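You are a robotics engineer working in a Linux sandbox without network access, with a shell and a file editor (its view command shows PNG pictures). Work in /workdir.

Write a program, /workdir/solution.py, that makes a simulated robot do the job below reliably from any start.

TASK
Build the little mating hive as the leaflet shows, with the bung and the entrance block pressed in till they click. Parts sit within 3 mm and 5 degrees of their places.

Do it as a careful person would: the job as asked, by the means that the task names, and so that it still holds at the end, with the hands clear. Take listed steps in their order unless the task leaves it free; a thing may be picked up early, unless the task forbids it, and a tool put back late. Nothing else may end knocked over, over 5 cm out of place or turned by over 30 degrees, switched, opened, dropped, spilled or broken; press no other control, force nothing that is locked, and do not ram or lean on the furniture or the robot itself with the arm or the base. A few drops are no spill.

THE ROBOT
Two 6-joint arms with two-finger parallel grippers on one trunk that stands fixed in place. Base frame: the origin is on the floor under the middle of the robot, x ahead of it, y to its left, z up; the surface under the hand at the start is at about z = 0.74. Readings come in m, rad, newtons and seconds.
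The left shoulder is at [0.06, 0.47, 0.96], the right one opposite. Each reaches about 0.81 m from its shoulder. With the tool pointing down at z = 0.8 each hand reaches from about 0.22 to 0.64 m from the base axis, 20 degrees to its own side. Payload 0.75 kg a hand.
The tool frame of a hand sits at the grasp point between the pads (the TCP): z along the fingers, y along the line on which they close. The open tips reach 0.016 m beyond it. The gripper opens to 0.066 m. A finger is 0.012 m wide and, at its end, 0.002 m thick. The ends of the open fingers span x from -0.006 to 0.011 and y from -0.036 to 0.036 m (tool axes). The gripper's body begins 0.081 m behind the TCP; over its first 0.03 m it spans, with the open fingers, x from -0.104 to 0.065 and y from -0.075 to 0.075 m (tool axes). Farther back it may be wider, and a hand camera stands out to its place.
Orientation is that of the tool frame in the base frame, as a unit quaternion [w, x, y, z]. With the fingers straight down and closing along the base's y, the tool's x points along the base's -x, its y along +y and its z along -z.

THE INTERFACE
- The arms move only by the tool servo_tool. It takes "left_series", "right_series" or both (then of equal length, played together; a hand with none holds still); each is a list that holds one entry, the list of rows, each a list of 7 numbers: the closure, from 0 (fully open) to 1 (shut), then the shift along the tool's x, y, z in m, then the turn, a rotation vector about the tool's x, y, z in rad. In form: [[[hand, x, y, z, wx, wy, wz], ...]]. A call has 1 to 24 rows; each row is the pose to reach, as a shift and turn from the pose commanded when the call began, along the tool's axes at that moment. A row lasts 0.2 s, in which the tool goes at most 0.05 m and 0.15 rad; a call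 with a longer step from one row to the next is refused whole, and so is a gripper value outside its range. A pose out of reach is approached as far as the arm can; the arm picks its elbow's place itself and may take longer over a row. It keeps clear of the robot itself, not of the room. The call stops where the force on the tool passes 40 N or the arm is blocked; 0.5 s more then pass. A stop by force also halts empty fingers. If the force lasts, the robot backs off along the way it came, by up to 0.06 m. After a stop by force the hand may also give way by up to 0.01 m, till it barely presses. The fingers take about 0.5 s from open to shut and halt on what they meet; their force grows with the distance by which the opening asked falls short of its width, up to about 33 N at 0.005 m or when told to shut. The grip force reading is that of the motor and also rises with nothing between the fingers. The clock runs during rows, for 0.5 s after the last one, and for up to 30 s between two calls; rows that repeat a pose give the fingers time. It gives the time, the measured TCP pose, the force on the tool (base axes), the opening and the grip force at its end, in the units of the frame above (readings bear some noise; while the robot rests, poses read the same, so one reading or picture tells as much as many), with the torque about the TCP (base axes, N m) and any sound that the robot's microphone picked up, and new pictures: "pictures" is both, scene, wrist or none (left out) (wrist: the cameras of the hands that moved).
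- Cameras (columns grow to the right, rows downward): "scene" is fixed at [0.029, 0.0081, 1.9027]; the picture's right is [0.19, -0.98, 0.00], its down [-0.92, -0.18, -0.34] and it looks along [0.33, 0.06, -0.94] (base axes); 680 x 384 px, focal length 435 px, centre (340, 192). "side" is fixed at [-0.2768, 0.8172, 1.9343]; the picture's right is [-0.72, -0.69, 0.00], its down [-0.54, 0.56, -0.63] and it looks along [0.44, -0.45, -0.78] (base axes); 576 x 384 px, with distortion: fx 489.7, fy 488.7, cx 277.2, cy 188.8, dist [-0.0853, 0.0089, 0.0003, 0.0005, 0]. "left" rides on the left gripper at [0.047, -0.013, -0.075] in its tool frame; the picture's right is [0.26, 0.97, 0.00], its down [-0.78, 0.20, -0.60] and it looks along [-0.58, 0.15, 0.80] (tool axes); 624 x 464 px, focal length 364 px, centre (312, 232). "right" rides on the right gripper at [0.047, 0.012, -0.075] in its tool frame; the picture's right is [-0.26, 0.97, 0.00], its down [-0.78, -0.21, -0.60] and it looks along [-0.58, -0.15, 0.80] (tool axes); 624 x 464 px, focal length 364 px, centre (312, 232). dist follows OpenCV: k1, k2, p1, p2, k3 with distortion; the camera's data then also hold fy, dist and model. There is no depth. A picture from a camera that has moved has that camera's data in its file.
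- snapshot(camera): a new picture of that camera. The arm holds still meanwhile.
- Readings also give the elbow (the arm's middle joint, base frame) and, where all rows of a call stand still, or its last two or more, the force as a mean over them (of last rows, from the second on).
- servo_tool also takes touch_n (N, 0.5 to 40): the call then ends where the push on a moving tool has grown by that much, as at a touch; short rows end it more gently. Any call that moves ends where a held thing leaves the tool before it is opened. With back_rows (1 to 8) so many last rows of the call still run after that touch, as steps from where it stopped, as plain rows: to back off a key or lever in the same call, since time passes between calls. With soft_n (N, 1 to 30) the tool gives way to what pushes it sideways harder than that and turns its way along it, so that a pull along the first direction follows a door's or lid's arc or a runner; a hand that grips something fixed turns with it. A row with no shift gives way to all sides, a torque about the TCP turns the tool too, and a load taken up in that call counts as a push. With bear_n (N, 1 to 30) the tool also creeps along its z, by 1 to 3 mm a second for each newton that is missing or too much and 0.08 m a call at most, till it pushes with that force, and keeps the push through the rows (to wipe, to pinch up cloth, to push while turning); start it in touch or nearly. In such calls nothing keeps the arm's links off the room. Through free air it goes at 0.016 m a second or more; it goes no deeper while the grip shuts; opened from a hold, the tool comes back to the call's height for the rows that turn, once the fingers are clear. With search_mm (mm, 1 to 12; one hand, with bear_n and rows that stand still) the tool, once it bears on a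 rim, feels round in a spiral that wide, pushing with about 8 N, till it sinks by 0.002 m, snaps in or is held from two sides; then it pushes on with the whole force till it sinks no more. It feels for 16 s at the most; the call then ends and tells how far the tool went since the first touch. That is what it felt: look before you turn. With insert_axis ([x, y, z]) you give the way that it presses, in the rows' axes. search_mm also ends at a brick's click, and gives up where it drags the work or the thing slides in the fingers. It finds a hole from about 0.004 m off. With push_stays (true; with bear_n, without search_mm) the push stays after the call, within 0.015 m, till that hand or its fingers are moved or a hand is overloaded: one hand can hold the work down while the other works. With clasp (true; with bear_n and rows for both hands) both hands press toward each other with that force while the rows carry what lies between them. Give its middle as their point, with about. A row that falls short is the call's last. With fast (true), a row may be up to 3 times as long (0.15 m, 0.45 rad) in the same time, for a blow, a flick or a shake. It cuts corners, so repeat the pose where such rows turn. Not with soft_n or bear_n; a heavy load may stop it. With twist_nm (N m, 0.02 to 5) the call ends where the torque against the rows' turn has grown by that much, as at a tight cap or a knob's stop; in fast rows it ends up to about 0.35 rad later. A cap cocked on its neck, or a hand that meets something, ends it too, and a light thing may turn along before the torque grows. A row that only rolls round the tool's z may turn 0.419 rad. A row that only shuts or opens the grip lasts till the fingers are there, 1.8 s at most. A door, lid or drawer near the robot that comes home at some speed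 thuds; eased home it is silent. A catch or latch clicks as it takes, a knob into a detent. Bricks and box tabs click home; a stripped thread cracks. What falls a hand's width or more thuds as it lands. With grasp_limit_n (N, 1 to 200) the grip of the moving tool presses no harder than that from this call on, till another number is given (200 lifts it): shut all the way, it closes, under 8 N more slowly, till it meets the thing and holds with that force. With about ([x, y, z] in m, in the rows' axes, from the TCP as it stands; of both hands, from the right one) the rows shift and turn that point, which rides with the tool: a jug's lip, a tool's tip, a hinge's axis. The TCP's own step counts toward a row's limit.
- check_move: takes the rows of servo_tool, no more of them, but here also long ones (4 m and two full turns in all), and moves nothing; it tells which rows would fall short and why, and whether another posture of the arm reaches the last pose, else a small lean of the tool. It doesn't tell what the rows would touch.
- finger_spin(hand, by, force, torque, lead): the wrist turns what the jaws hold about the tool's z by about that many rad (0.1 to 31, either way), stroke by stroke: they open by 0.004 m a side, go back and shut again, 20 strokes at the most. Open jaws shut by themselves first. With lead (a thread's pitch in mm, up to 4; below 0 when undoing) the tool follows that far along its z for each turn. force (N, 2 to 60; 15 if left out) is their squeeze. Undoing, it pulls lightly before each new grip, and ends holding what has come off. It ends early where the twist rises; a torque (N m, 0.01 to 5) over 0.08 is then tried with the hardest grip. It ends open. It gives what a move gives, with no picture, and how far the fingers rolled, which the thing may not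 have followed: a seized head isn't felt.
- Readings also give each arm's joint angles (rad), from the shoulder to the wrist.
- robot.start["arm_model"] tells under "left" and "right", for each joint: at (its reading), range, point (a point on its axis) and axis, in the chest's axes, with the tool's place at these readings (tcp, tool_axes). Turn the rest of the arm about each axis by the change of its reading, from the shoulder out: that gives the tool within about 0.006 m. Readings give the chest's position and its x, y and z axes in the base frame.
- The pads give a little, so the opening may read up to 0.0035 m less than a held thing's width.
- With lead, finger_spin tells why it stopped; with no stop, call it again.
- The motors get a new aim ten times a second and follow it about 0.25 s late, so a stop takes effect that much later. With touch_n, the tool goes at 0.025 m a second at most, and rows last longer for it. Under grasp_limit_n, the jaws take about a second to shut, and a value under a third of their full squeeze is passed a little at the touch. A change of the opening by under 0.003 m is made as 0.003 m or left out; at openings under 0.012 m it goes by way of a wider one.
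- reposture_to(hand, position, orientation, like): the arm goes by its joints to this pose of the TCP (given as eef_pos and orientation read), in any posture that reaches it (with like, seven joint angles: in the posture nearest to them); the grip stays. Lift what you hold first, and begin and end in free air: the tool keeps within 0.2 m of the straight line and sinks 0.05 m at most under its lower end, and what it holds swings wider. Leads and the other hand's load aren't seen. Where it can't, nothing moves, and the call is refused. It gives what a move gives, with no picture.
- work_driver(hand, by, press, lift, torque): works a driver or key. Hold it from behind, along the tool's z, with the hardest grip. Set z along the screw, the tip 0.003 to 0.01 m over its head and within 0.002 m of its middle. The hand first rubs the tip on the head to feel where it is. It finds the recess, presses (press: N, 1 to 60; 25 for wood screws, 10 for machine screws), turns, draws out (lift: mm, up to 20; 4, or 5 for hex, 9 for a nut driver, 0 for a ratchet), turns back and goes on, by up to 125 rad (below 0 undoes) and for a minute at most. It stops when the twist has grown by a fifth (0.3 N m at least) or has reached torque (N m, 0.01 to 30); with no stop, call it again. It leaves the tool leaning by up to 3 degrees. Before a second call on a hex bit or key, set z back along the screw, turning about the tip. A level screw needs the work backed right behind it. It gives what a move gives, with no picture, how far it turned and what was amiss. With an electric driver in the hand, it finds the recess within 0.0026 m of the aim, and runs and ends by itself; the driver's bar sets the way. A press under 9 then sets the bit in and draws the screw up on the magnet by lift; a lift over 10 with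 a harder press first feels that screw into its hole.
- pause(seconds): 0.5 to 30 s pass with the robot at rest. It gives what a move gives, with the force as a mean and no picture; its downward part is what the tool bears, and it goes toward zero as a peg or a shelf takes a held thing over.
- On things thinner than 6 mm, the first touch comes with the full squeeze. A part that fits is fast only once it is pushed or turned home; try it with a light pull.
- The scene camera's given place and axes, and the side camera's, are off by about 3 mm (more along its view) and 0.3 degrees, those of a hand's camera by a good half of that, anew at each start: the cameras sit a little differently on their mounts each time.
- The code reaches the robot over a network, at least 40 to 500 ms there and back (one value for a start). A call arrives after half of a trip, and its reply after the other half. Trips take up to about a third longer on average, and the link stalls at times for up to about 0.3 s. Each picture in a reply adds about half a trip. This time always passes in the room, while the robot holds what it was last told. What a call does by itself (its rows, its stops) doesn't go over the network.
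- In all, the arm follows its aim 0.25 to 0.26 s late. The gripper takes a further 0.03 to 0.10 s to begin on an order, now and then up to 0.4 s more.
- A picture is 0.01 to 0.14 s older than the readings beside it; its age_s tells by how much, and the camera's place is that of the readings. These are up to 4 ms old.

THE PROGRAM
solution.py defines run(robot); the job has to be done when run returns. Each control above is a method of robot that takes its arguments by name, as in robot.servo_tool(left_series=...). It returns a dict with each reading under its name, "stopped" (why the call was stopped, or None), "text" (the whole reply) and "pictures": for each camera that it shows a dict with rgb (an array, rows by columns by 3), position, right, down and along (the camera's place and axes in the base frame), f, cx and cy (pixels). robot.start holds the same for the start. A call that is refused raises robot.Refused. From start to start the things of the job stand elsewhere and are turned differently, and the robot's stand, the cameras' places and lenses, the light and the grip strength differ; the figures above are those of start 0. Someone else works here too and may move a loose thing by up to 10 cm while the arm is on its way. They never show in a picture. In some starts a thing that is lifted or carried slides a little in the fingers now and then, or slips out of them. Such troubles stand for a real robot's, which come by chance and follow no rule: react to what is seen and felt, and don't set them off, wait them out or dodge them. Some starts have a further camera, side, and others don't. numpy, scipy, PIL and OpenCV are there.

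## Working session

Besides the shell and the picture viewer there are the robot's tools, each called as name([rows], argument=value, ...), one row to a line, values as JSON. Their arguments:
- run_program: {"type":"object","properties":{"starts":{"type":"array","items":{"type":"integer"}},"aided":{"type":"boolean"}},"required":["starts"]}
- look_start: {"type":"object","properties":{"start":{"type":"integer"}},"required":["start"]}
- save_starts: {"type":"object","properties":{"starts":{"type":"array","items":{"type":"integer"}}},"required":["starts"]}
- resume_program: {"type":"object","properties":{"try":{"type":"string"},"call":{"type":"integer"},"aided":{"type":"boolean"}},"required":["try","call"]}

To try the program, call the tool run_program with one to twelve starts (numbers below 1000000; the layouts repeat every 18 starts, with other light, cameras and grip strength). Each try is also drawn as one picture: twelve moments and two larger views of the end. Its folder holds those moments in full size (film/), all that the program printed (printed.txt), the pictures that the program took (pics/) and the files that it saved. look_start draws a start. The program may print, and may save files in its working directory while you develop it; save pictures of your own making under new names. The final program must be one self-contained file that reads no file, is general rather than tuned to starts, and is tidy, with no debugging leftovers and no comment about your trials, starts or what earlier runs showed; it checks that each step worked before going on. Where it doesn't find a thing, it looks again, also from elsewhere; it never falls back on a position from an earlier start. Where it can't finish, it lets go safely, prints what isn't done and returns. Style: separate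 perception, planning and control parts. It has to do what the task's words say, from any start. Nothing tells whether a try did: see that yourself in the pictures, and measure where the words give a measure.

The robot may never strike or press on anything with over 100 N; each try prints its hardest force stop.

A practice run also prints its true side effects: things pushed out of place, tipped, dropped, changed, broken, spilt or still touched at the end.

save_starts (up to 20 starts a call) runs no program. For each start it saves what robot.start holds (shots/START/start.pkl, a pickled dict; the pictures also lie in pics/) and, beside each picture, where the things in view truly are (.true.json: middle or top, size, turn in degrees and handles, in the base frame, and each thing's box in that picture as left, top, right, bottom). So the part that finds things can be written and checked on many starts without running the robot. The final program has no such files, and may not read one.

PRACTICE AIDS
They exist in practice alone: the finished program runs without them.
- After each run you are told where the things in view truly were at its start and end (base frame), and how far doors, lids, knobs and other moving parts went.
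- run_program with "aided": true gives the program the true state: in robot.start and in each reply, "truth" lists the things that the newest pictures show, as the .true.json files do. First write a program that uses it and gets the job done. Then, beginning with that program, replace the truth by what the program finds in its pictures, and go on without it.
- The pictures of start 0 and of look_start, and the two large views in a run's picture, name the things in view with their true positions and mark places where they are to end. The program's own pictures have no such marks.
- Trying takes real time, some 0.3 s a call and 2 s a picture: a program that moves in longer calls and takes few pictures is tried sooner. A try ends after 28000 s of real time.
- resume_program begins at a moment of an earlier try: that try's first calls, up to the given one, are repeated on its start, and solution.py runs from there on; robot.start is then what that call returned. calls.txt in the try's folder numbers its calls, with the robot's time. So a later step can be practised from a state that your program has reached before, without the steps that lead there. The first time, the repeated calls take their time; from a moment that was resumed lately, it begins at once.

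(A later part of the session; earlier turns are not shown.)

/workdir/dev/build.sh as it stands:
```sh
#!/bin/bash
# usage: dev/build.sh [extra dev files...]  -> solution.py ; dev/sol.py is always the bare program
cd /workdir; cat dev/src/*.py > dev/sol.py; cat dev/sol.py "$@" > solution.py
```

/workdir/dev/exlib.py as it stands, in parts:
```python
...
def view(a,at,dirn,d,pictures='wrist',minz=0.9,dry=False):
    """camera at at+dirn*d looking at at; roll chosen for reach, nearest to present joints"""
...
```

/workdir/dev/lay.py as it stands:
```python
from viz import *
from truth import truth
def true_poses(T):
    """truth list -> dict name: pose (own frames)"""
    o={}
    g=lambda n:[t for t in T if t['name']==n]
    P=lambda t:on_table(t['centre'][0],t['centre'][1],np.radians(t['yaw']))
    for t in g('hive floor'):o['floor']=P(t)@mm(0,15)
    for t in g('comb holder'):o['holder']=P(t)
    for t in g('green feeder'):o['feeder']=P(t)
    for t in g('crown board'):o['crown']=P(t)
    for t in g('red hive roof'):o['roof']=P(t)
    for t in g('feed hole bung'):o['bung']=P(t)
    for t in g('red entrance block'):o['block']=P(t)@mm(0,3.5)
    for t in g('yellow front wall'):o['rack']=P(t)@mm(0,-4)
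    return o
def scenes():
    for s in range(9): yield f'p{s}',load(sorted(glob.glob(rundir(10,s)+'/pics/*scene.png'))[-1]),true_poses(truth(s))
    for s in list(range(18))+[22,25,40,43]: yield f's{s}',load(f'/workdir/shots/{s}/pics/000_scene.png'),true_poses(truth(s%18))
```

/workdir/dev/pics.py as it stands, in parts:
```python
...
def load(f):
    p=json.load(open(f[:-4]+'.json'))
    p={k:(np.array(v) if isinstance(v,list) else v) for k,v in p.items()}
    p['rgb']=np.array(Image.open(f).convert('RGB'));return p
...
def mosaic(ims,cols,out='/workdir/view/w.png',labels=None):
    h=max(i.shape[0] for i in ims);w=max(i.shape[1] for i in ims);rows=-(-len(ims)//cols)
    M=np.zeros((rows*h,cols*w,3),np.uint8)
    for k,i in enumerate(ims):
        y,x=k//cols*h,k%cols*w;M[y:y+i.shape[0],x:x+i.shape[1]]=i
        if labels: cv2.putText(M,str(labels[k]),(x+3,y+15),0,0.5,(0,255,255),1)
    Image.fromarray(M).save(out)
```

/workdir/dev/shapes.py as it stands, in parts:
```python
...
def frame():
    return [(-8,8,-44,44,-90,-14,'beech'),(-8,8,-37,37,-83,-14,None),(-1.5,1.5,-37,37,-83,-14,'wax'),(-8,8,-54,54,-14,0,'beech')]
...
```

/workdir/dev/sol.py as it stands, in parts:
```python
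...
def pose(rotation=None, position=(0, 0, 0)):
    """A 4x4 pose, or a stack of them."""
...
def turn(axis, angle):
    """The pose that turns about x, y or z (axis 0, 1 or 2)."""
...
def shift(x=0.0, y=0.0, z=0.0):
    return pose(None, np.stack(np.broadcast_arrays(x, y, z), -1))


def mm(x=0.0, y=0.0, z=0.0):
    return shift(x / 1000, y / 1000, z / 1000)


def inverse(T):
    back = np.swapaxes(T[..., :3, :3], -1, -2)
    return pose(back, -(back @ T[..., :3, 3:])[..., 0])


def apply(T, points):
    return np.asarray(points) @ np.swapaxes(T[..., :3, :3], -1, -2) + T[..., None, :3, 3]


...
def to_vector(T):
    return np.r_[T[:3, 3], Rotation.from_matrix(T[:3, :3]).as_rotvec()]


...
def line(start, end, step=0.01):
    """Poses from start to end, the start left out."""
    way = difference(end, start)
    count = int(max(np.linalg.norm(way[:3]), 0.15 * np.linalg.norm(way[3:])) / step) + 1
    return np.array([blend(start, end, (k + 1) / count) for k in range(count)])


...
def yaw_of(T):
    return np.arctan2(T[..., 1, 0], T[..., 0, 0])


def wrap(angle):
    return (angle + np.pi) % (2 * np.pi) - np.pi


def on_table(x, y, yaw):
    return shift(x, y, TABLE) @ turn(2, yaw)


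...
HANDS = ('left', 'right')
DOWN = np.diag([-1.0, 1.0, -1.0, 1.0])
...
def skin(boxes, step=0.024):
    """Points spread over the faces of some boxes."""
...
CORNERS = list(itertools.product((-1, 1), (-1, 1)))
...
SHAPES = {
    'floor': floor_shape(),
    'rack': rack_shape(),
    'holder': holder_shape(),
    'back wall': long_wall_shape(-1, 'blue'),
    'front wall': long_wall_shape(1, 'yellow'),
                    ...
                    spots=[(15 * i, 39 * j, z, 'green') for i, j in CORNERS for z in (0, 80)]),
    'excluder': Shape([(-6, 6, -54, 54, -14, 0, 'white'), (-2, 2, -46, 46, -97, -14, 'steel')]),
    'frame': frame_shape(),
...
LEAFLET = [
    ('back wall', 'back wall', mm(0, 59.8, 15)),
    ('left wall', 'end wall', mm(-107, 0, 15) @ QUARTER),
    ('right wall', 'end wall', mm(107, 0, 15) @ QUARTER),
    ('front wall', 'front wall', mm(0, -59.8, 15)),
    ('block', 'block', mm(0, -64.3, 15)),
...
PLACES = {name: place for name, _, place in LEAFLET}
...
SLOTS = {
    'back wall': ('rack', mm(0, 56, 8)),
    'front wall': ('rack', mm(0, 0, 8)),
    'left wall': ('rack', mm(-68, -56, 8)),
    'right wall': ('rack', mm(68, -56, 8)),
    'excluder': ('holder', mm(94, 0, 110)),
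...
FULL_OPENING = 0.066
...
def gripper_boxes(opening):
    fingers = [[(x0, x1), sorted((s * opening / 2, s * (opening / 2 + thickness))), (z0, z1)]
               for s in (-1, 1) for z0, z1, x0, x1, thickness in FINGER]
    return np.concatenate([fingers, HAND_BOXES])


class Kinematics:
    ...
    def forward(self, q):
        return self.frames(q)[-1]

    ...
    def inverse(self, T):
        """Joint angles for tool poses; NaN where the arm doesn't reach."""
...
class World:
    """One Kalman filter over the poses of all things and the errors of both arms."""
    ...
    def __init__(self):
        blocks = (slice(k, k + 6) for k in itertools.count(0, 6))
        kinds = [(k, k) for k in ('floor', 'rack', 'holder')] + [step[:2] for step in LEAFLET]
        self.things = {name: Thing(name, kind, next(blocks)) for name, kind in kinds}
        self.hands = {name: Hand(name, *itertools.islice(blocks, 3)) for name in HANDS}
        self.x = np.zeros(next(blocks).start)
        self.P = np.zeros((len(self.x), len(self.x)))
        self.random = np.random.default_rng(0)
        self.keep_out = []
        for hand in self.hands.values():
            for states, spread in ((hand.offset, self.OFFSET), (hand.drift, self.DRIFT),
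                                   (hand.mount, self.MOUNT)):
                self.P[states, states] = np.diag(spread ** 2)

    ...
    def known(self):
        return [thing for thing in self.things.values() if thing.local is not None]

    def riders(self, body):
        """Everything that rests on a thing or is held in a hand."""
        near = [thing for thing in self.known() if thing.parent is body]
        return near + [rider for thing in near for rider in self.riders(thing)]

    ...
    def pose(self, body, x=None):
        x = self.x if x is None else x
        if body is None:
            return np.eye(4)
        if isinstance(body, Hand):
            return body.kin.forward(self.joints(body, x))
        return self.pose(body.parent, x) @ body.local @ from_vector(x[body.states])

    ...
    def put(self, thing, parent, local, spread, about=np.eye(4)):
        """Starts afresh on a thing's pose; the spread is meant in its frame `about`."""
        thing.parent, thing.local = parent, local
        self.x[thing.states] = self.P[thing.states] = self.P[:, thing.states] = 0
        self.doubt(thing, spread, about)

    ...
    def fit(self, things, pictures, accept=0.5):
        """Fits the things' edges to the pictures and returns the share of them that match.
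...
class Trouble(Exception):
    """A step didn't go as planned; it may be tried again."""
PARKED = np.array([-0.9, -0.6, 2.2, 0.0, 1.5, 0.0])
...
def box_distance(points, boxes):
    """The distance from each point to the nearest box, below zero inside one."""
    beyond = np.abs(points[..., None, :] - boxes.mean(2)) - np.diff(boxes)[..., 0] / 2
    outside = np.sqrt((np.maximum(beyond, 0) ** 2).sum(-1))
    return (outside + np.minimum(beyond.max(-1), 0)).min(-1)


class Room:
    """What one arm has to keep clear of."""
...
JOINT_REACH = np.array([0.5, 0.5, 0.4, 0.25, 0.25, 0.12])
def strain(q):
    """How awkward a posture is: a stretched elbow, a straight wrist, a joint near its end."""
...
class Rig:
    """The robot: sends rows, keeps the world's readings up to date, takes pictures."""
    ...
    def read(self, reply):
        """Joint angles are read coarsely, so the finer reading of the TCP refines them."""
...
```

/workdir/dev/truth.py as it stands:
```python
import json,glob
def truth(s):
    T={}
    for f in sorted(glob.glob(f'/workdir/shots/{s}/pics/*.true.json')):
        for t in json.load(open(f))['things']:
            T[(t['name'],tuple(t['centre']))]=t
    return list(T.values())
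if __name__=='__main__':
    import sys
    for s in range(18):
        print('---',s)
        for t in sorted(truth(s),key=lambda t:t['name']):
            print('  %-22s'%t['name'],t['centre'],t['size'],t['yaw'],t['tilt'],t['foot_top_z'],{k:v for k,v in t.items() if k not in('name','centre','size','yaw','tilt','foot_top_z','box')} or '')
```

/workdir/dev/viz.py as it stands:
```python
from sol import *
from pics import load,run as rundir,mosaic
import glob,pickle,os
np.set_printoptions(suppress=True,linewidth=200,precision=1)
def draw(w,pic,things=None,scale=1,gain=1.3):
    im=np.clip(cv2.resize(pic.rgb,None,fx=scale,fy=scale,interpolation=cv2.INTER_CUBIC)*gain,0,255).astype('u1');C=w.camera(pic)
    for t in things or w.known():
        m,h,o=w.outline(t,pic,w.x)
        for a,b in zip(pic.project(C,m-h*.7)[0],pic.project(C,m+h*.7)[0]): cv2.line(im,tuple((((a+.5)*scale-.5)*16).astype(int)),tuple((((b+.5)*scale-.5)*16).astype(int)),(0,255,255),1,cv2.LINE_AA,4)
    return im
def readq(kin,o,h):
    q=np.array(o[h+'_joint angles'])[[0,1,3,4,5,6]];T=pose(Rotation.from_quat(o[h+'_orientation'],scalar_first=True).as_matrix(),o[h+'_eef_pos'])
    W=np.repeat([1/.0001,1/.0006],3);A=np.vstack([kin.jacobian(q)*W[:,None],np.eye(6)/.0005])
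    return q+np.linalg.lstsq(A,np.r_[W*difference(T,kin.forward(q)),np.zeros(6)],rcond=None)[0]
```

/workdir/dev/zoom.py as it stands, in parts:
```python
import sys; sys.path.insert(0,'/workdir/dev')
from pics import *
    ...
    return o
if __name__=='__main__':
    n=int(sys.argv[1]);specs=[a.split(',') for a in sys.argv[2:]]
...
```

View /workdir/view/w.png

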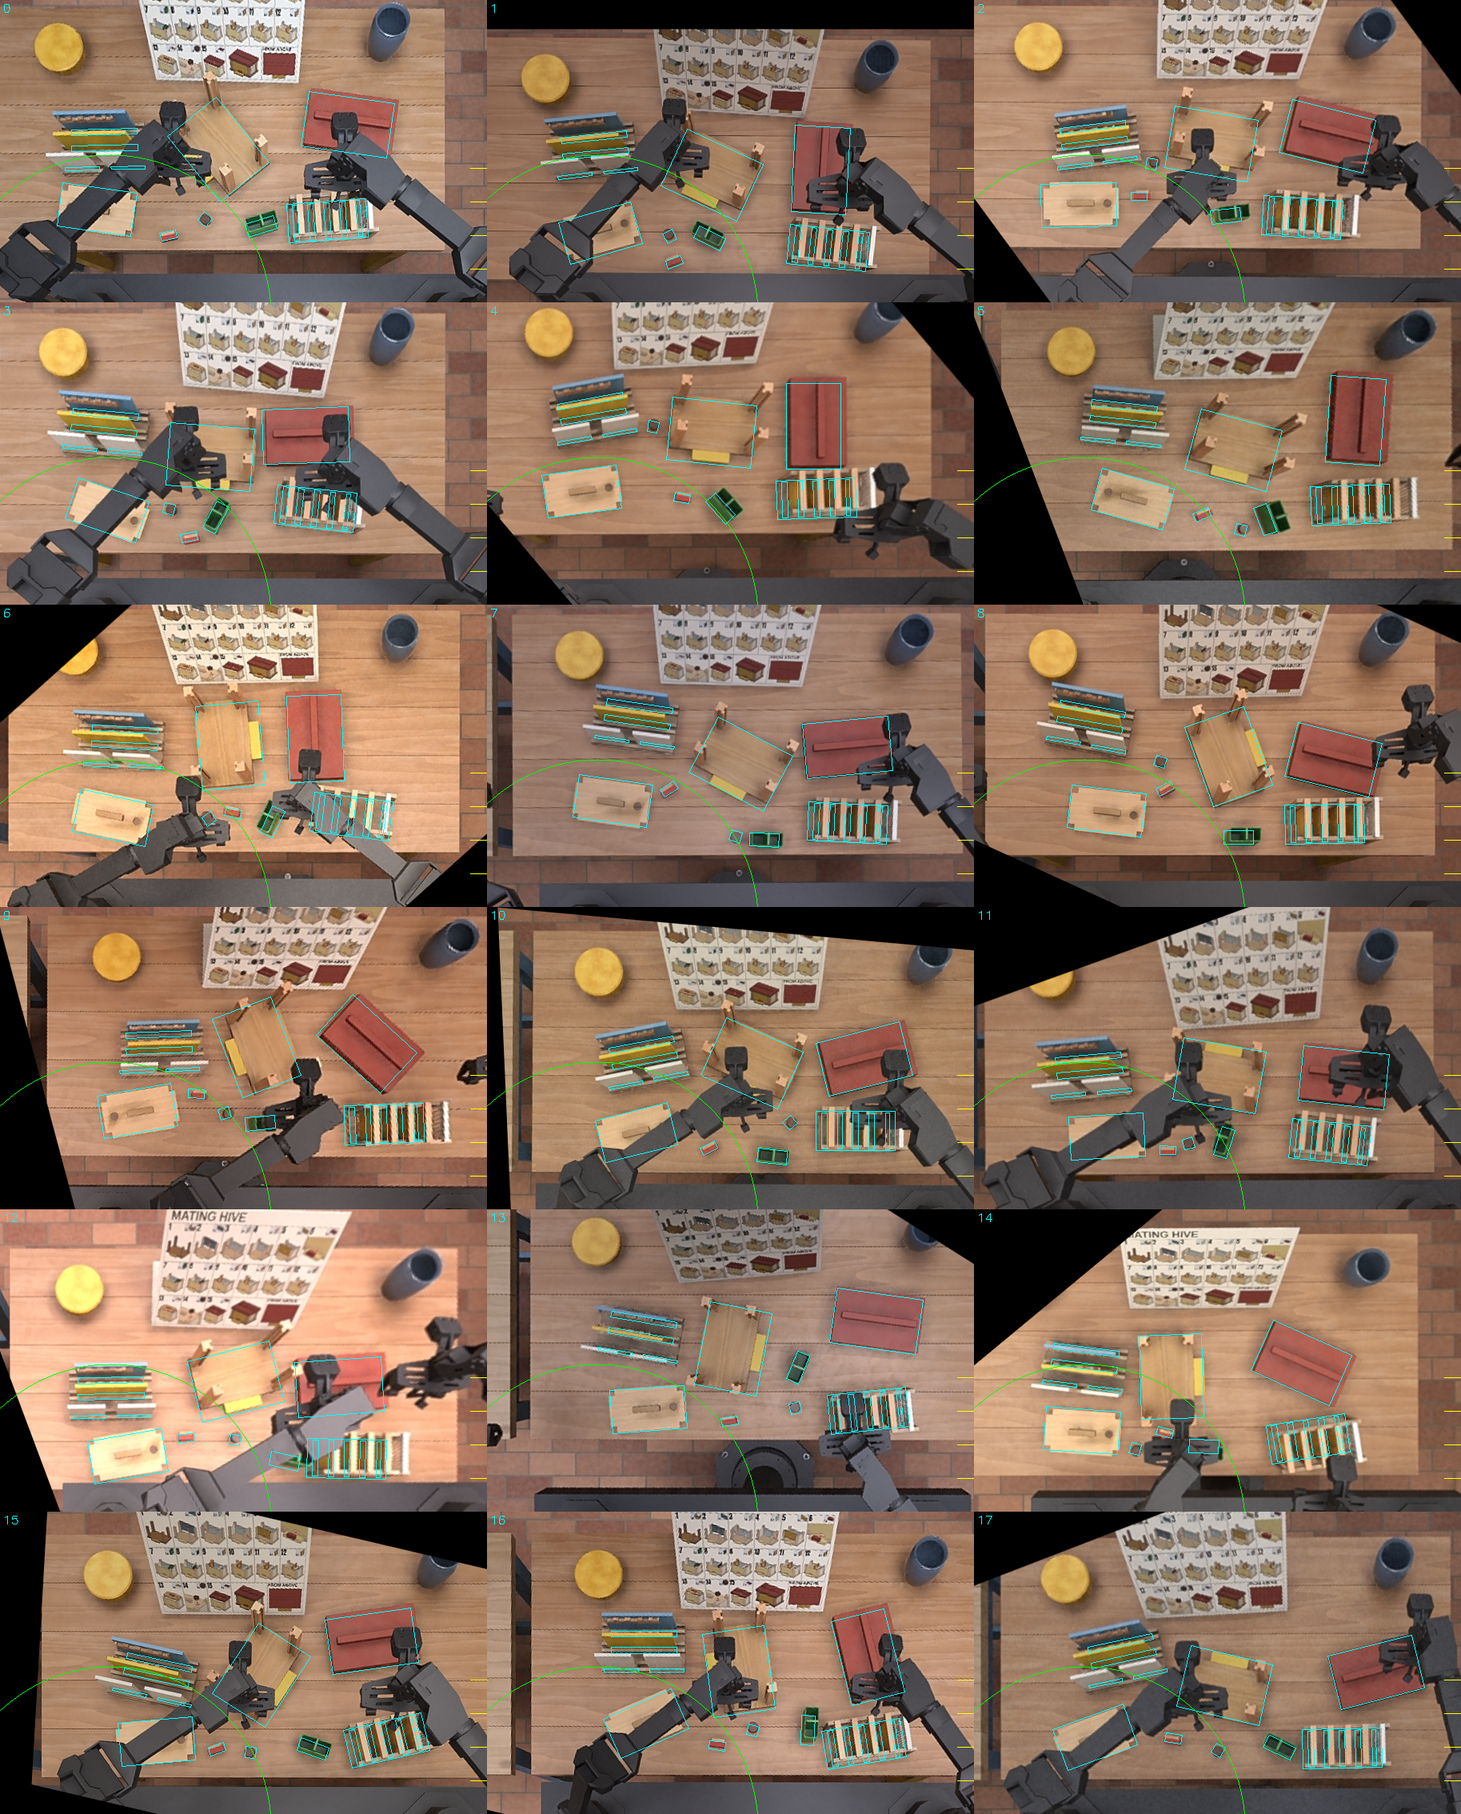

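```bash
cd /workdir/dev && cat > src/45_plans.py <<'E'
# Where the fingertips bear, in the tool frame.
PAD = mm(3, 0, 12)


class Grips:
    """The ways to hold a kind of part: tool poses in its frame, and what each one costs.

    pads: (x, y, z, cost) of the point between the fingertips, in millimetres.
    headings: turns of the closing line from the part's y; leans: turns about that line.
    """

    def __init__(self, kind, width, pads, headings, leans, best_lean=0):
        self.width, self.tools, self.costs = width / 1000, [], []
        self.opening = min(self.width + (0.012 if kind in ('frame', 'excluder') else 0.018), FULL_OPENING)
        body = skin(gripper_boxes(self.opening)[np.r_[3:6, 9:17]])
        for (*pad, cost), heading, lean, flip in itertools.product(pads, headings, leans, (0, np.pi)):
            tool = (mm(*pad) @ turn(2, np.radians(heading)) @ turn(1, np.radians(lean))
                    @ turn(2, flip) @ DOWN @ inverse(PAD))
            if box_distance(apply(tool, body), SHAPES[kind].bulk).min() > 0.003:
                self.tools.append(tool)
                self.costs.append(cost + 0.25 * ((lean - best_lean) / 30) ** 2)
        self.tools, self.costs = np.array(self.tools), np.array(self.costs)


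BAR_PADS = [(0, y, -9, abs(y) / 30) for y in (-43, -12, 0, 12, 43)]
GRIPS = {kind: Grips(kind, *rest) for kind, *rest in [
    ('floor', 26, [(107 * i, 60 * j, 122, 0) for i, j in CORNERS], (0, 90), range(-40, 41, 10)),
    ('back wall', 17, [(4, -4, 77, 0)], (0,), range(-30, 31, 10)),
    ('front wall', 17, [(4, 4, 77, 0)], (0,), range(-30, 31, 10)),
    ('end wall', 9, [(0, 0, 80, 0)], (0,), range(-24, 25, 8)),
    ('block', 48, [(0, -9, 9, 0)], (90,), range(-40, 41, 8)),
    ('feeder', 6, [(0, 0, 84, 0)], (0,), range(-16, 17, 8)),
    ('excluder', 12, BAR_PADS, (90,), range(-55, 56, 11)),
    ('frame', 16, BAR_PADS, (90,), range(-55, 56, 11)),
    ('crown', 17, [(0, 0, 15, 0)], (0,), range(-30, 31, 10)),
    ('bung', 31.5, [(0, 0, 13.5, 0)], range(0, 180, 30), range(-20, 21, 10)),
    ('roof', 19, [(x, 0, 37, abs(x) / 25) for x in range(-45, 46, 15)], (0,), range(-40, 41, 10)),
]}

# How far above its place a part is when it first needs to be in line, and its turns that look alike.
ENTRY = {'back wall': 0.125, 'front wall': 0.125, 'end wall': 0.125, 'block': 0.0, 'feeder': 0.1,
         'excluder': 0.099, 'frame': 0.092, 'crown': 0.025, 'bung': 0.0075, 'roof': 0.02}
ALIKE = {'end wall': 2, 'feeder': 2, 'excluder': 2, 'frame': 2, 'roof': 2, 'bung': 12}


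def places_of(thing):
    """The poses on the floor in which a part is in its place."""
    count = ALIKE.get(thing.kind, 1)
    return PLACES[thing.name] @ turn(2, 2 * np.pi * np.arange(count) / count)


def effort(kin, tools, rise=0.0):
    """The worse of the strains at a tool pose and some way above it."""
    cost = strain(kin.inverse(tools))
    return np.maximum(cost, strain(kin.inverse(shift(z=rise) @ tools))) if rise else cost


def fitting_costs(kin, thing, floors):
    """For each pose of the floor and each grip, what it costs to fit a part."""
    grips = GRIPS[thing.kind]
    tools = places_of(thing)[:, None] @ grips.tools
    cost = effort(kin, floors[..., None, None, :, :] @ tools, ENTRY[thing.kind] + 0.02).min(-2)
    if thing.kind == 'block':
        clear = (grips.tools[:, 1, 2] > 0.45) & (grips.tools[:, 2, 0] < 0)
        clear |= grips.tools[:, 1, 2] > 0.6
        cost = np.where(clear, cost, np.inf)
    return cost + grips.costs


def tilted(tools, angle):
    """Tool poses tipped about the fingertips, toward one finger."""
    return tools @ PAD @ turn(0, angle) @ inverse(PAD)


def picking_costs(kin, thing, at):
    """For each grip, what it costs to lift a part from a pose, and the tilt that this takes."""
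    tilts = np.radians([0, -6, 6, -12, 12, -17, 17, -22, 22])
    tools = tilted(at @ GRIPS[thing.kind].tools[:, None], tilts)
    cost = effort(kin, tools, 0.03) + (tilts / np.radians(12)) ** 2 + 0.4 * (tilts != 0)
    return cost.min(1), tilts[cost.argmin(1)]


def cheapest(costs, limit=60):
    """The indices of the lowest finite costs, in their order."""
    order = np.argsort(costs, axis=None)[:limit]
    return [np.unravel_index(k, costs.shape) for k in order if np.isfinite(costs.flat[k])]


def clear_picks(world, hand, thing, costs, count=1):
    """The cheapest grips that have room: their total costs, numbers, and tool poses in the part's frame."""
    grips, at = GRIPS[thing.kind], world.pose(thing)
    pick, tilts = picking_costs(hand.kin, thing, at)
    room = Room(world, hand, skip=[thing], opening=grips.opening, held=[], other_arm=False)
    found = []
    for k, in cheapest(costs + pick):
        tool = tilted(grips.tools[k], tilts[k])
        q = hand.kin.inverse(shift(z=np.array([0, 0.015, 0.03])) @ at @ tool)
        gap = room.clearance(q).min()
        if gap > 0.0005:
            found.append((costs[k] + pick[k] + 60 * max(0.005 - gap, 0), k, tool))
            if len(found) >= count + 2:
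                break
    return sorted(found, key=lambda pick: pick[:2])[:count]


def plan_meeting(world, thing, offers):
    """Plans how the right hand passes a part to the left.

    offers: (cost, the right tool's pose in the part's frame). Returns the number
    of the best offer, the part's pose at the meeting, and the left hand's grip.
    """
    left, right = (world.hands[name] for name in HANDS)
    grips = GRIPS[thing.kind]
    fitting = fitting_costs(left.kin, thing, world.pose(world['floor']))
    takes = [k for k, in cheapest(fitting, 40)]
    x, y, yaw = np.meshgrid([0.3, 0.36, 0.42], [-0.12, -0.04, 0.04], np.radians(np.arange(0, 360, 15)))
    poses = (shift(x, y, 0.92 - thing.shape.bounds[2, 0]) @ turn(2, yaw)).reshape(-1, 4, 4)
    taking = effort(left.kin, poses @ grips.tools[takes, None]) + fitting[takes, None]
    boxes = gripper_boxes(grips.opening)
    points, best = skin(boxes, 0.016), (np.inf,)
    for number, (cost, tool) in enumerate(offers):
        total = cost + taking + effort(right.kin, poses @ tool)
        for k, in cheapest(total.min(1)):
            if total[k].min() >= best[0]:
                break
            gap = box_distance(apply(inverse(tool) @ grips.tools[takes[k]], points), boxes).min()
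            price = total[k].min() + 100 * max(0.014 - gap, 0)
            if gap > 0.006 and price < best[0]:
                best = price, number, poses[total[k].argmin()], grips.tools[takes[k]]
    if len(best) == 1:
        raise Trouble(f'no way to pass the {thing.name} on')
    return best[1:]


def footprint(thing):
    """Points along the outline that a thing covers on the table, in its own frame."""
    return np.unique(thing.shape.skin * [1, 1, 0], axis=0)


class Floorplan:
    """The floor's cheapest way over the table to a station where the left arm can fit every part."""

    XS, YS = np.arange(0.32, 0.68, 0.02), np.arange(-0.06, 0.38, 0.02)
    YAWS = np.radians(np.arange(-180, 180, 15))
    BASE = np.array([[(-0.125, 0.125), (-0.078, 0.078), (-1, 1)], [(-0.055, 0.055), (-0.108, 0), (-1, 1)]])
    PORCH = np.array([[(-0.08, 0.08), (-0.17, 0), (-1, 1)]])

    def __init__(self, world):
        self.world = world
        self.poses = on_table(*np.meshgrid(self.XS, self.YS, self.YAWS, indexing='ij'))
        away = np.hypot(*(self.poses[..., :2, 3] - world.hands['left'].kin.shoulder[:2]).T).T
        near = (away > 0.4) & (away < 0.56)
        self.work = np.full(near.shape, np.inf)
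        self.work[near] = self.work_cost(self.poses[near])

    def work_cost(self, floors):
        world = self.world
        names = ('back wall', 'left wall', 'right wall', 'front wall', 'block', 'feeder', 'frame 1', 'bung')
        cost = sum(fitting_costs(world.hands['left'].kin, world[name], floors).min(-1) for name in names)
        from_right = np.linalg.norm(floors[..., :2, 3] - world.hands['right'].kin.shoulder[:2], axis=-1)
        return cost + 8 * np.maximum(from_right - 0.74, 0)

    def gaps(self, floors, points, tall=False):
        """How near some points on the table come to the floor, or, if tall, to the room that it needs."""
        local = apply(inverse(floors), points)
        return box_distance(local, np.r_[self.BASE, self.PORCH] if tall else self.BASE).min(-1)

    def crowding(self, floors):
        """What passing through a pose costs, and what staying there does."""
        world = self.world
        passing = staying = np.zeros(floors.shape[:-2])
        for thing in world.lying():
            if thing.name != 'floor':
                points = apply(world.pose(thing), footprint(thing))
                gap = self.gaps(floors, points)
                room = self.gaps(floors, points, tall=True) if thing.shape.bounds[2, 1] > 0.05 else gap
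                if thing.name in SMALL:
                    passing, staying = passing + 0.03 * (gap < 0.015), staying + 0.3 * (room < 0.02)
                else:
                    passing = passing + 0.15 * (np.maximum(0.025 - gap, 0) / 0.015) ** 3
                    staying = staying + 0.3 * (np.maximum(0.03 - room, 0) / 0.015) ** 3
        corners = apply(floors, [(0.125 * i, 0.078 * j, 0) for i, j in CORNERS])
        outside = np.maximum(world.front_edge - corners[..., 0].min(-1), 0)
        for box in world.keep_out:
            passing = passing + (np.maximum(0.02 - box_distance(corners, box[None]).min(-1), 0) / 0.02) ** 2
        return passing + (outside / 0.04) ** 2, staying + (outside / 0.025) ** 2

    def plan(self):
        """The poses from here to the station, and how much going there gains over staying."""
        here = self.world.pose(self.world['floor'])
        passing, staying = self.crowding(self.poses)
        value = self.work + staying
        moves = [m for m in itertools.product((-1, 0, 1), repeat=3) if any(m)]
        choice = np.full(value.shape, -1)
        for _ in range(40):
            ahead = np.pad(np.pad(value + passing, [(1, 1), (1, 1), (0, 0)], constant_values=np.inf),
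                           [(0, 0), (0, 0), (1, 1)], 'wrap')
            for number, move in enumerate(moves):
                cost = np.roll(ahead, np.negative(move), (0, 1, 2))[1:-1, 1:-1, 1:-1]
                cost = cost + 0.03 * np.linalg.norm(np.multiply(move, [1, 1, 2]))
                choice[cost < value] = number
                value = np.minimum(value, cost)
        cell = np.array([np.abs(self.XS - here[0, 3]).argmin(), np.abs(self.YS - here[1, 3]).argmin(),
                         np.abs(wrap(self.YAWS - yaw_of(here))).argmin()])
        way = []
        while choice[tuple(cell)] >= 0:
            cell = (cell + moves[choice[tuple(cell)]]) % value.shape
            way.append(self.poses[tuple(cell)])
        way = np.array(way or [self.poses[tuple(cell)]])
        return way, float(self.work_cost(here) + self.crowding(here)[1] - value[tuple(cell)])

    def clearance(self, way, points, tall):
        """How far points on the table keep from the floor's way and from its station."""
        return np.minimum(self.gaps(way[:, None], points).min(0), self.gaps(way[-1], points, tall))


SMALL = ('feeder', 'block', 'bung')


def plan_stroke(world, way):
    """The grip on a post that draws the floor farthest along its way, and the poses it goes through."""
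    floor, hand, grips = world['floor'], world.hands['left'], GRIPS['floor']
    here = world.pose(floor)
    turned = np.abs(np.cumsum(wrap(np.diff(yaw_of(np.r_[here[None], way])))))
    poses = np.r_[here[None], way[:max(np.searchsorted(np.maximum.accumulate(turned), 1.15), 1)]]
    tools = poses @ grips.tools[:, None]
    cost = np.maximum.accumulate(effort(hand.kin, tools, 0.04), axis=1)[:, 1:]
    pull = (poses[1:, :2, 3] - here[:2, 3]) @ (tools[:, 0, :2, 3] - here[:2, 3]).T
    cost = cost + grips.costs[:, None] - 0.5 * np.arange(len(poses) - 1) - 30 * pull.T
    room = Room(world, hand, skip=[floor], opening=grips.opening, held=[], other_arm=False)
    for k, last in cheapest(cost):
        if room.clearance(hand.kin.inverse(tools[k, :last + 2])).min() > 0.012:
            return grips.tools[k], poses[1:last + 2]
    raise Trouble('no post of the floor can be reached')


def plan_parking(world, thing, fitting, hindrance):
    """Plans to set a part down where the left hand can later take it as it needs to.

    fitting: each grip's cost at the hive; hindrance(poses): what else speaks against a place.
    Returns the hand, its tool's pose in the part's frame, the grip, and the part's new pose.
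    """
    grips, left = GRIPS[thing.kind], world.hands['left']
    x, y, yaw = np.meshgrid(np.arange(0.22, 0.62, 0.02), np.arange(-0.2, 0.72, 0.02),
                            np.radians(np.arange(0, 360 / ALIKE.get(thing.kind, 1), 30)))
    poses = on_table(x, y, yaw).reshape(-1, 4, 4)
    points = apply(poses, footprint(thing))
    cost = np.where(world.is_table(points).all(1), hindrance(poses), np.inf)
    for other in world.lying():
        if other is not thing:
            gap = box_distance(apply(inverse(world.pose(other)), points), other.shape.bounds[None]).min(1)
            cost += np.where(gap < 0.018, np.inf, 15 * np.maximum(0.045 - gap, 0))
    poses, cost = poses[np.isfinite(cost)], cost[np.isfinite(cost)]
    cost += 0.5 * np.linalg.norm(poses[:, :2, 3] - world.pose(thing)[:2, 3], axis=1)
    later = effort(left.kin, poses[:, None] @ grips.tools, 0.03)
    cost += np.minimum((later + fitting - fitting.min()).min(1), 4 + 3 * (later + grips.costs).min(1))
    options = []
    for hand in world.hands.values():
        for price, k, tool in clear_picks(world, hand, thing, grips.costs, 6):
            total = price + cost + effort(hand.kin, poses @ grips.tools[k], 0.03)
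            options += [(total[i], hand, tool, grips.tools[k], poses[i]) for i, in cheapest(total, 15)]
    for _, hand, tool, grip, at in sorted(options, key=lambda option: option[0]):
        room = Room(world, hand, skip=[thing], opening=grips.opening, held=[], other_arm=False)
        if room.clearance(hand.kin.inverse(shift(z=0.01) @ at @ grip))[0] > 0.008:
            return hand, tool, grip, at
    raise Trouble(f'no free place for the {thing.name}')


def plan_view(hand, room, target, distance, height, beside=None, avoid=()):
    """A posture from which a hand's camera has a point in view.

    distance and height (the angle over the table) are those wished for; `beside` is a
    posture to keep near, `avoid` are postures that have been tried.
    """
    far, rise, around, roll = (a.ravel() for a in np.meshgrid(
        distance * np.array([1, 1.25, 1.55]), np.radians([28, 38, 50, 62, 76]),
        np.radians(np.arange(0, 360, 15)), np.radians(np.arange(0, 360, 30))))
    cameras = (shift(*target) @ turn(2, around) @ turn(1, np.pi / 2 - rise) @ shift(z=far)
               @ turn(0, np.pi) @ turn(2, roll) @ turn(0, -0.12))
    q = hand.kin.inverse(cameras @ inverse(hand.camera))
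    cost = strain(q) + 2 * (far / distance - 1) + 2 * (rise - height) ** 2 + 0.1 * q[:, 3] ** 2
    if beside is not None:
        cost += 1.5 * np.linalg.norm((q - beside) * JOINT_REACH, axis=1)
    for tried in avoid:
        cost += 3 * (np.linalg.norm(cameras[:, :3, 3] - (hand.kin.forward(tried) @ hand.camera)[:3, 3],
                                    axis=1) < 0.1)
    order = [k for k, in cheapest(np.nan_to_num(cost, nan=np.inf, posinf=np.inf), 400)]
    for some in np.array_split(order, 20):
        clear = some[room.clearance(q[some]) > 0.032] if len(some) else []
        if len(clear):
            return q[clear[0]]
    raise Trouble(f'the {hand.name} camera finds no place to look from')


E
python - <<'E'
p='src/30_perception.py';s=open(p).read()
s=s.replace('''    def riders(self, body):''','''    def lying(self):
        return [thing for thing in self.known() if thing.parent is None]

    def is_table(self, points):
        """Whether points lie over the table, as far as it is known to reach."""
        return (points[..., 0] > self.front_edge) & self.bare(points)

    def riders(self, body):''')
s=s.replace("        self.keep_out = []\n","        self.keep_out, self.front_edge, self.bare = [], None, None\n")
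open(p,'w').write(s)
E
./build.sh; cat > plan_test.py <<'E'
import sys,time;sys.path.insert(0,'/workdir/dev')
from lay import *
import sol
def mk(s):
    T=true_poses(truth(s));w=World();st=pickle.load(open(f'/workdir/shots/{s}/start.pkl','rb'))
    class R: start=st
    rig=Rig(R,w)
    for h in w.hands.values():h.q=PARKED.copy()
    for k,v in T.items():w.put(w[k],None,v,w.LYING)
    for m,(par,at) in SLOTS.items():w.put(w[m],w[par],at,w.LYING)
    P=np.concatenate([apply(w.pose(t),footprint(t)) for t in w.lying()])
    w.front_edge=P[:,0].min()-.01;ym=P[:,1].max()+.08;w.bare=lambda p:p[...,1]<ym
    x,y=T['floor'][:2,3];w.keep_out=[np.array([(x+.175,1.2),(y-.25,y+.25),(0,1.15)])]
    return w
def topview(w,extra=(),S=.45):
    im=np.full((int(620*S),int(1200*S),3),255,'u1');px=lambda p:(int((750-p[1]*1e3)*S),int((780-p[0]*1e3)*S))
    for t,at,c in [(t,w.pose(t),(0,0,0)) for t in w.known()]+list(extra):
        for b in t.shape.bulk: cv2.polylines(im,[np.array([px(p) for p in apply(at,[(b[0,i],b[1,j],0) for i,j in((0,0),(0,1),(1,1),(1,0))])])],True,c,1)
    return im
if __name__=='__main__':
  ims=[];F=None
  for s in map(int,sys.argv[1:] or range(18)):
    t0=time.time();w=mk(s);ex=[(t,w.pose(t),(255,170,170)) for t in w.lying()];L,Rr=w.hands['left'],w.hands['right'];log=[]
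    if F is None:F=Floorplan(w)
    F.world=w
    try:
      for it in range(12):
        way,gain=F.plan()
        for n in SMALL:
            t=w[n];tall=n=='feeder';fit=fitting_costs(L.kin,t,way[-1]);pk=clear_picks(w,L,t,fit-fit.min())
            if F.clearance(way,apply(w.pose(t),footprint(t))[None],tall)[0]<.015 or not pk or pk[0][0]>3:
                hind=lambda P:3*(F.clearance(way,apply(P,footprint(t)),tall)<.03)
                h,tool,g,at=plan_parking(w,t,fit,hind);t.local=at;log.append(h.name[0]+':'+n);break
        else:
            if gain<.4:break
            g,ps=plan_stroke(w,way);w['floor'].local=ps[-1];log.append('drag%d'%len(ps));ex.append((w['floor'],ps[-1],(150,150,255)))
      fl=w.pose(w['floor']);log.append('st %.2f %.2f %.0f w%.1f c%.1f |'%(*fl[:2,3],np.degrees(yaw_of(fl)),F.work_cost(fl),F.crowding(fl)[1]))
      for n,k,pl in LEAFLET:
        t=w[n];fit=fitting_costs(L.kin,t,fl)
        if k in('excluder','frame','roof'):
            of=clear_picks(w,Rr,t,GRIPS[k].costs*(.5 if k=='roof' else 0),30);i,H,g=plan_meeting(w,t,[(c,GRIPS[k].tools[j]) for c,j,_ in of])
            ln=lambda g:'%.0f/%.0f'%(np.degrees(np.arccos(-g[2,2])),1e3*np.abs((g@PAD)[:2,3]).max())
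            if n in('excluder','frame 4','roof'):log.append('%s %.1f R%s L%s'%(n[:2],of[i][0],ln(GRIPS[k].tools[of[i][1]]),ln(g)))
        else:
            c,j,tool=clear_picks(w,L,t,fit)[0];tl=np.degrees(to_vector(inverse(GRIPS[k].tools[j])@tool)[3]);log.append('%s %.1f%s'%(n[:2],c,' t%.0f'%tl if abs(tl)>1 else ''))
        w.put(t,w['floor'],pl,w.LYING)
    except (Trouble,IndexError) as e: log.append(repr(e))
    print(s,*log,'%.0fs'%(time.time()-t0));ims.append(topview(w,ex))
  mosaic(ims,3)
E
python plan_test.py
```

```text
0 l:block l:bung drag8 st 0.40 0.18 -180 w0.5 c0.0 | ba 0.4 le 0.2 ri 0.0 fr 0.0 bl 0.4 fe 0.0 ex 0.2 R33/43 L22/0 fr 0.2 R44/43 L11/0 cr 0.0 bu 0.0 ro 1.0 R40/30 L20/0 21s
1 l:feeder Trouble('no free place for the block') 4s
2 l:feeder drag10 l:block l:block l:block l:block l:block l:block l:block l:block l:block l:block st 0.38 0.14 -105 w0.5 c0.0 | ba 0.6 le 0.0 ri 0.1 fr 0.0 IndexError('list index out of range') 26s
3 l:feeder l:block l:block l:block l:block l:block l:block l:block l:block l:block l:block l:block st 0.55 0.17 -94 winf c0.0 | IndexError('list index out of range') 31s
4 l:feeder l:block drag10 Trouble('no free place for the block') 8s
5 l:feeder l:block l:bung drag10 st 0.38 0.08 -105 w1.6 c1.4 | IndexError('list index out of range') 10s
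6 l:block l:bung drag8 drag3 st 0.36 0.18 -90 w0.3 c0.0 | ba 1.0 t6 le 0.0 ri 0.0 fr 0.0 bl 0.4 fe 0.2 ex 0.2 R33/43 L22/0 fr 0.2 R44/43 L11/0 cr 0.0 bu 0.0 ro 0.8 R40/30 L20/0 15s
7 l:block l:bung drag8 st 0.38 0.16 -105 w0.5 c0.0 | IndexError('list index out of range') 10s
8 l:feeder l:block drag5 drag4 st 0.36 0.14 -90 w0.5 c0.0 | ba 3.7 t-17 le 0.1 ri 0.2 fr 1.2 t-6 bl 0.4 fe 0.0 ex 0.0 R44/12 L22/12 fr 0.2 R44/43 L11/0 cr 0.0 bu 0.0 Trouble('no way to pass the roof on') 23s
9 l:feeder l:block l:bung drag8 drag3 st 0.36 0.12 -90 w0.7 c0.0 | ba 0.9 le 0.0 ri 0.3 fr 0.1 bl 0.4 fe 0.1 ex 0.2 R44/43 L22/0 fr 0.2 R33/43 L22/0 cr 0.0 bu 0.0 ro 0.5 R40/15 L20/15 23s
10 l:feeder l:block drag8 drag2 st 0.34 0.10 -180 w0.6 c0.1 | ba 0.7 le 0.2 ri 0.0 fr 0.0 bl 0.4 fe 0.0 ex 0.0 R44/12 L22/12 fr 0.2 R44/43 L11/0 cr 0.0 bu 1.3 Trouble('no way to pass the roof on') 21s
11 l:feeder l:block l:bung drag4 drag3 st 0.36 0.16 -180 w0.4 c0.0 | ba 0.0 le 0.1 ri 0.0 fr 0.0 bl 0.4 fe 0.0 ex 0.0 R44/12 L22/12 fr 0.2 R44/43 L11/0 cr 0.0 bu 0.0 Trouble('no way to pass the roof on') 23s
12 l:block l:block l:block l:block l:block l:block l:block l:block l:block l:block l:block l:block st 0.50 0.10 -76 winf c0.0 | ba 1.2 le 0.0 IndexError('list index out of range') 34s
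13 r:feeder l:feeder l:block l:block l:block l:block l:block l:block l:block l:block l:block l:block st 0.59 0.08 -11 winf c0.0 | IndexError('list index out of range') 37s
14 l:feeder l:block l:block l:block l:block l:block l:block l:block l:block l:block l:block l:block st 0.50 0.23 2 winf c0.0 | ba 0.1 le 0.0 ri 13.3 fr 0.1 IndexError('list index out of range') 32s
15 r:feeder l:feeder l:block l:bung drag4 drag4 drag2 st 0.36 0.08 -180 w1.0 c0.0 | ba 0.2 le 0.4 ri 0.0 fr 0.0 bl 0.4 fe 0.0 ex 0.2 R44/43 L22/0 fr 0.2 R33/43 L22/0 cr 0.0 bu 0.0 ro 1.3 R30/15 L30/15 29s
16 r:feeder l:feeder l:block l:block l:block l:block l:block l:block l:block l:block l:block l:block st 0.53 0.04 -172 winf c0.0 | IndexError('list index out of range') 35s
17 l:block l:bung drag7 st 0.32 0.16 90 w0.4 c0.0 | ba 0.2 le 0.0 ri 0.0 fr 0.0 bl 0.5 fe 1.8 t-6 ex 0.0 R44/12 L22/12 fr 0.2 R44/43 L11/0 cr 0.0 bu 0.0 Trouble('no way to pass the roof on') 19s
```

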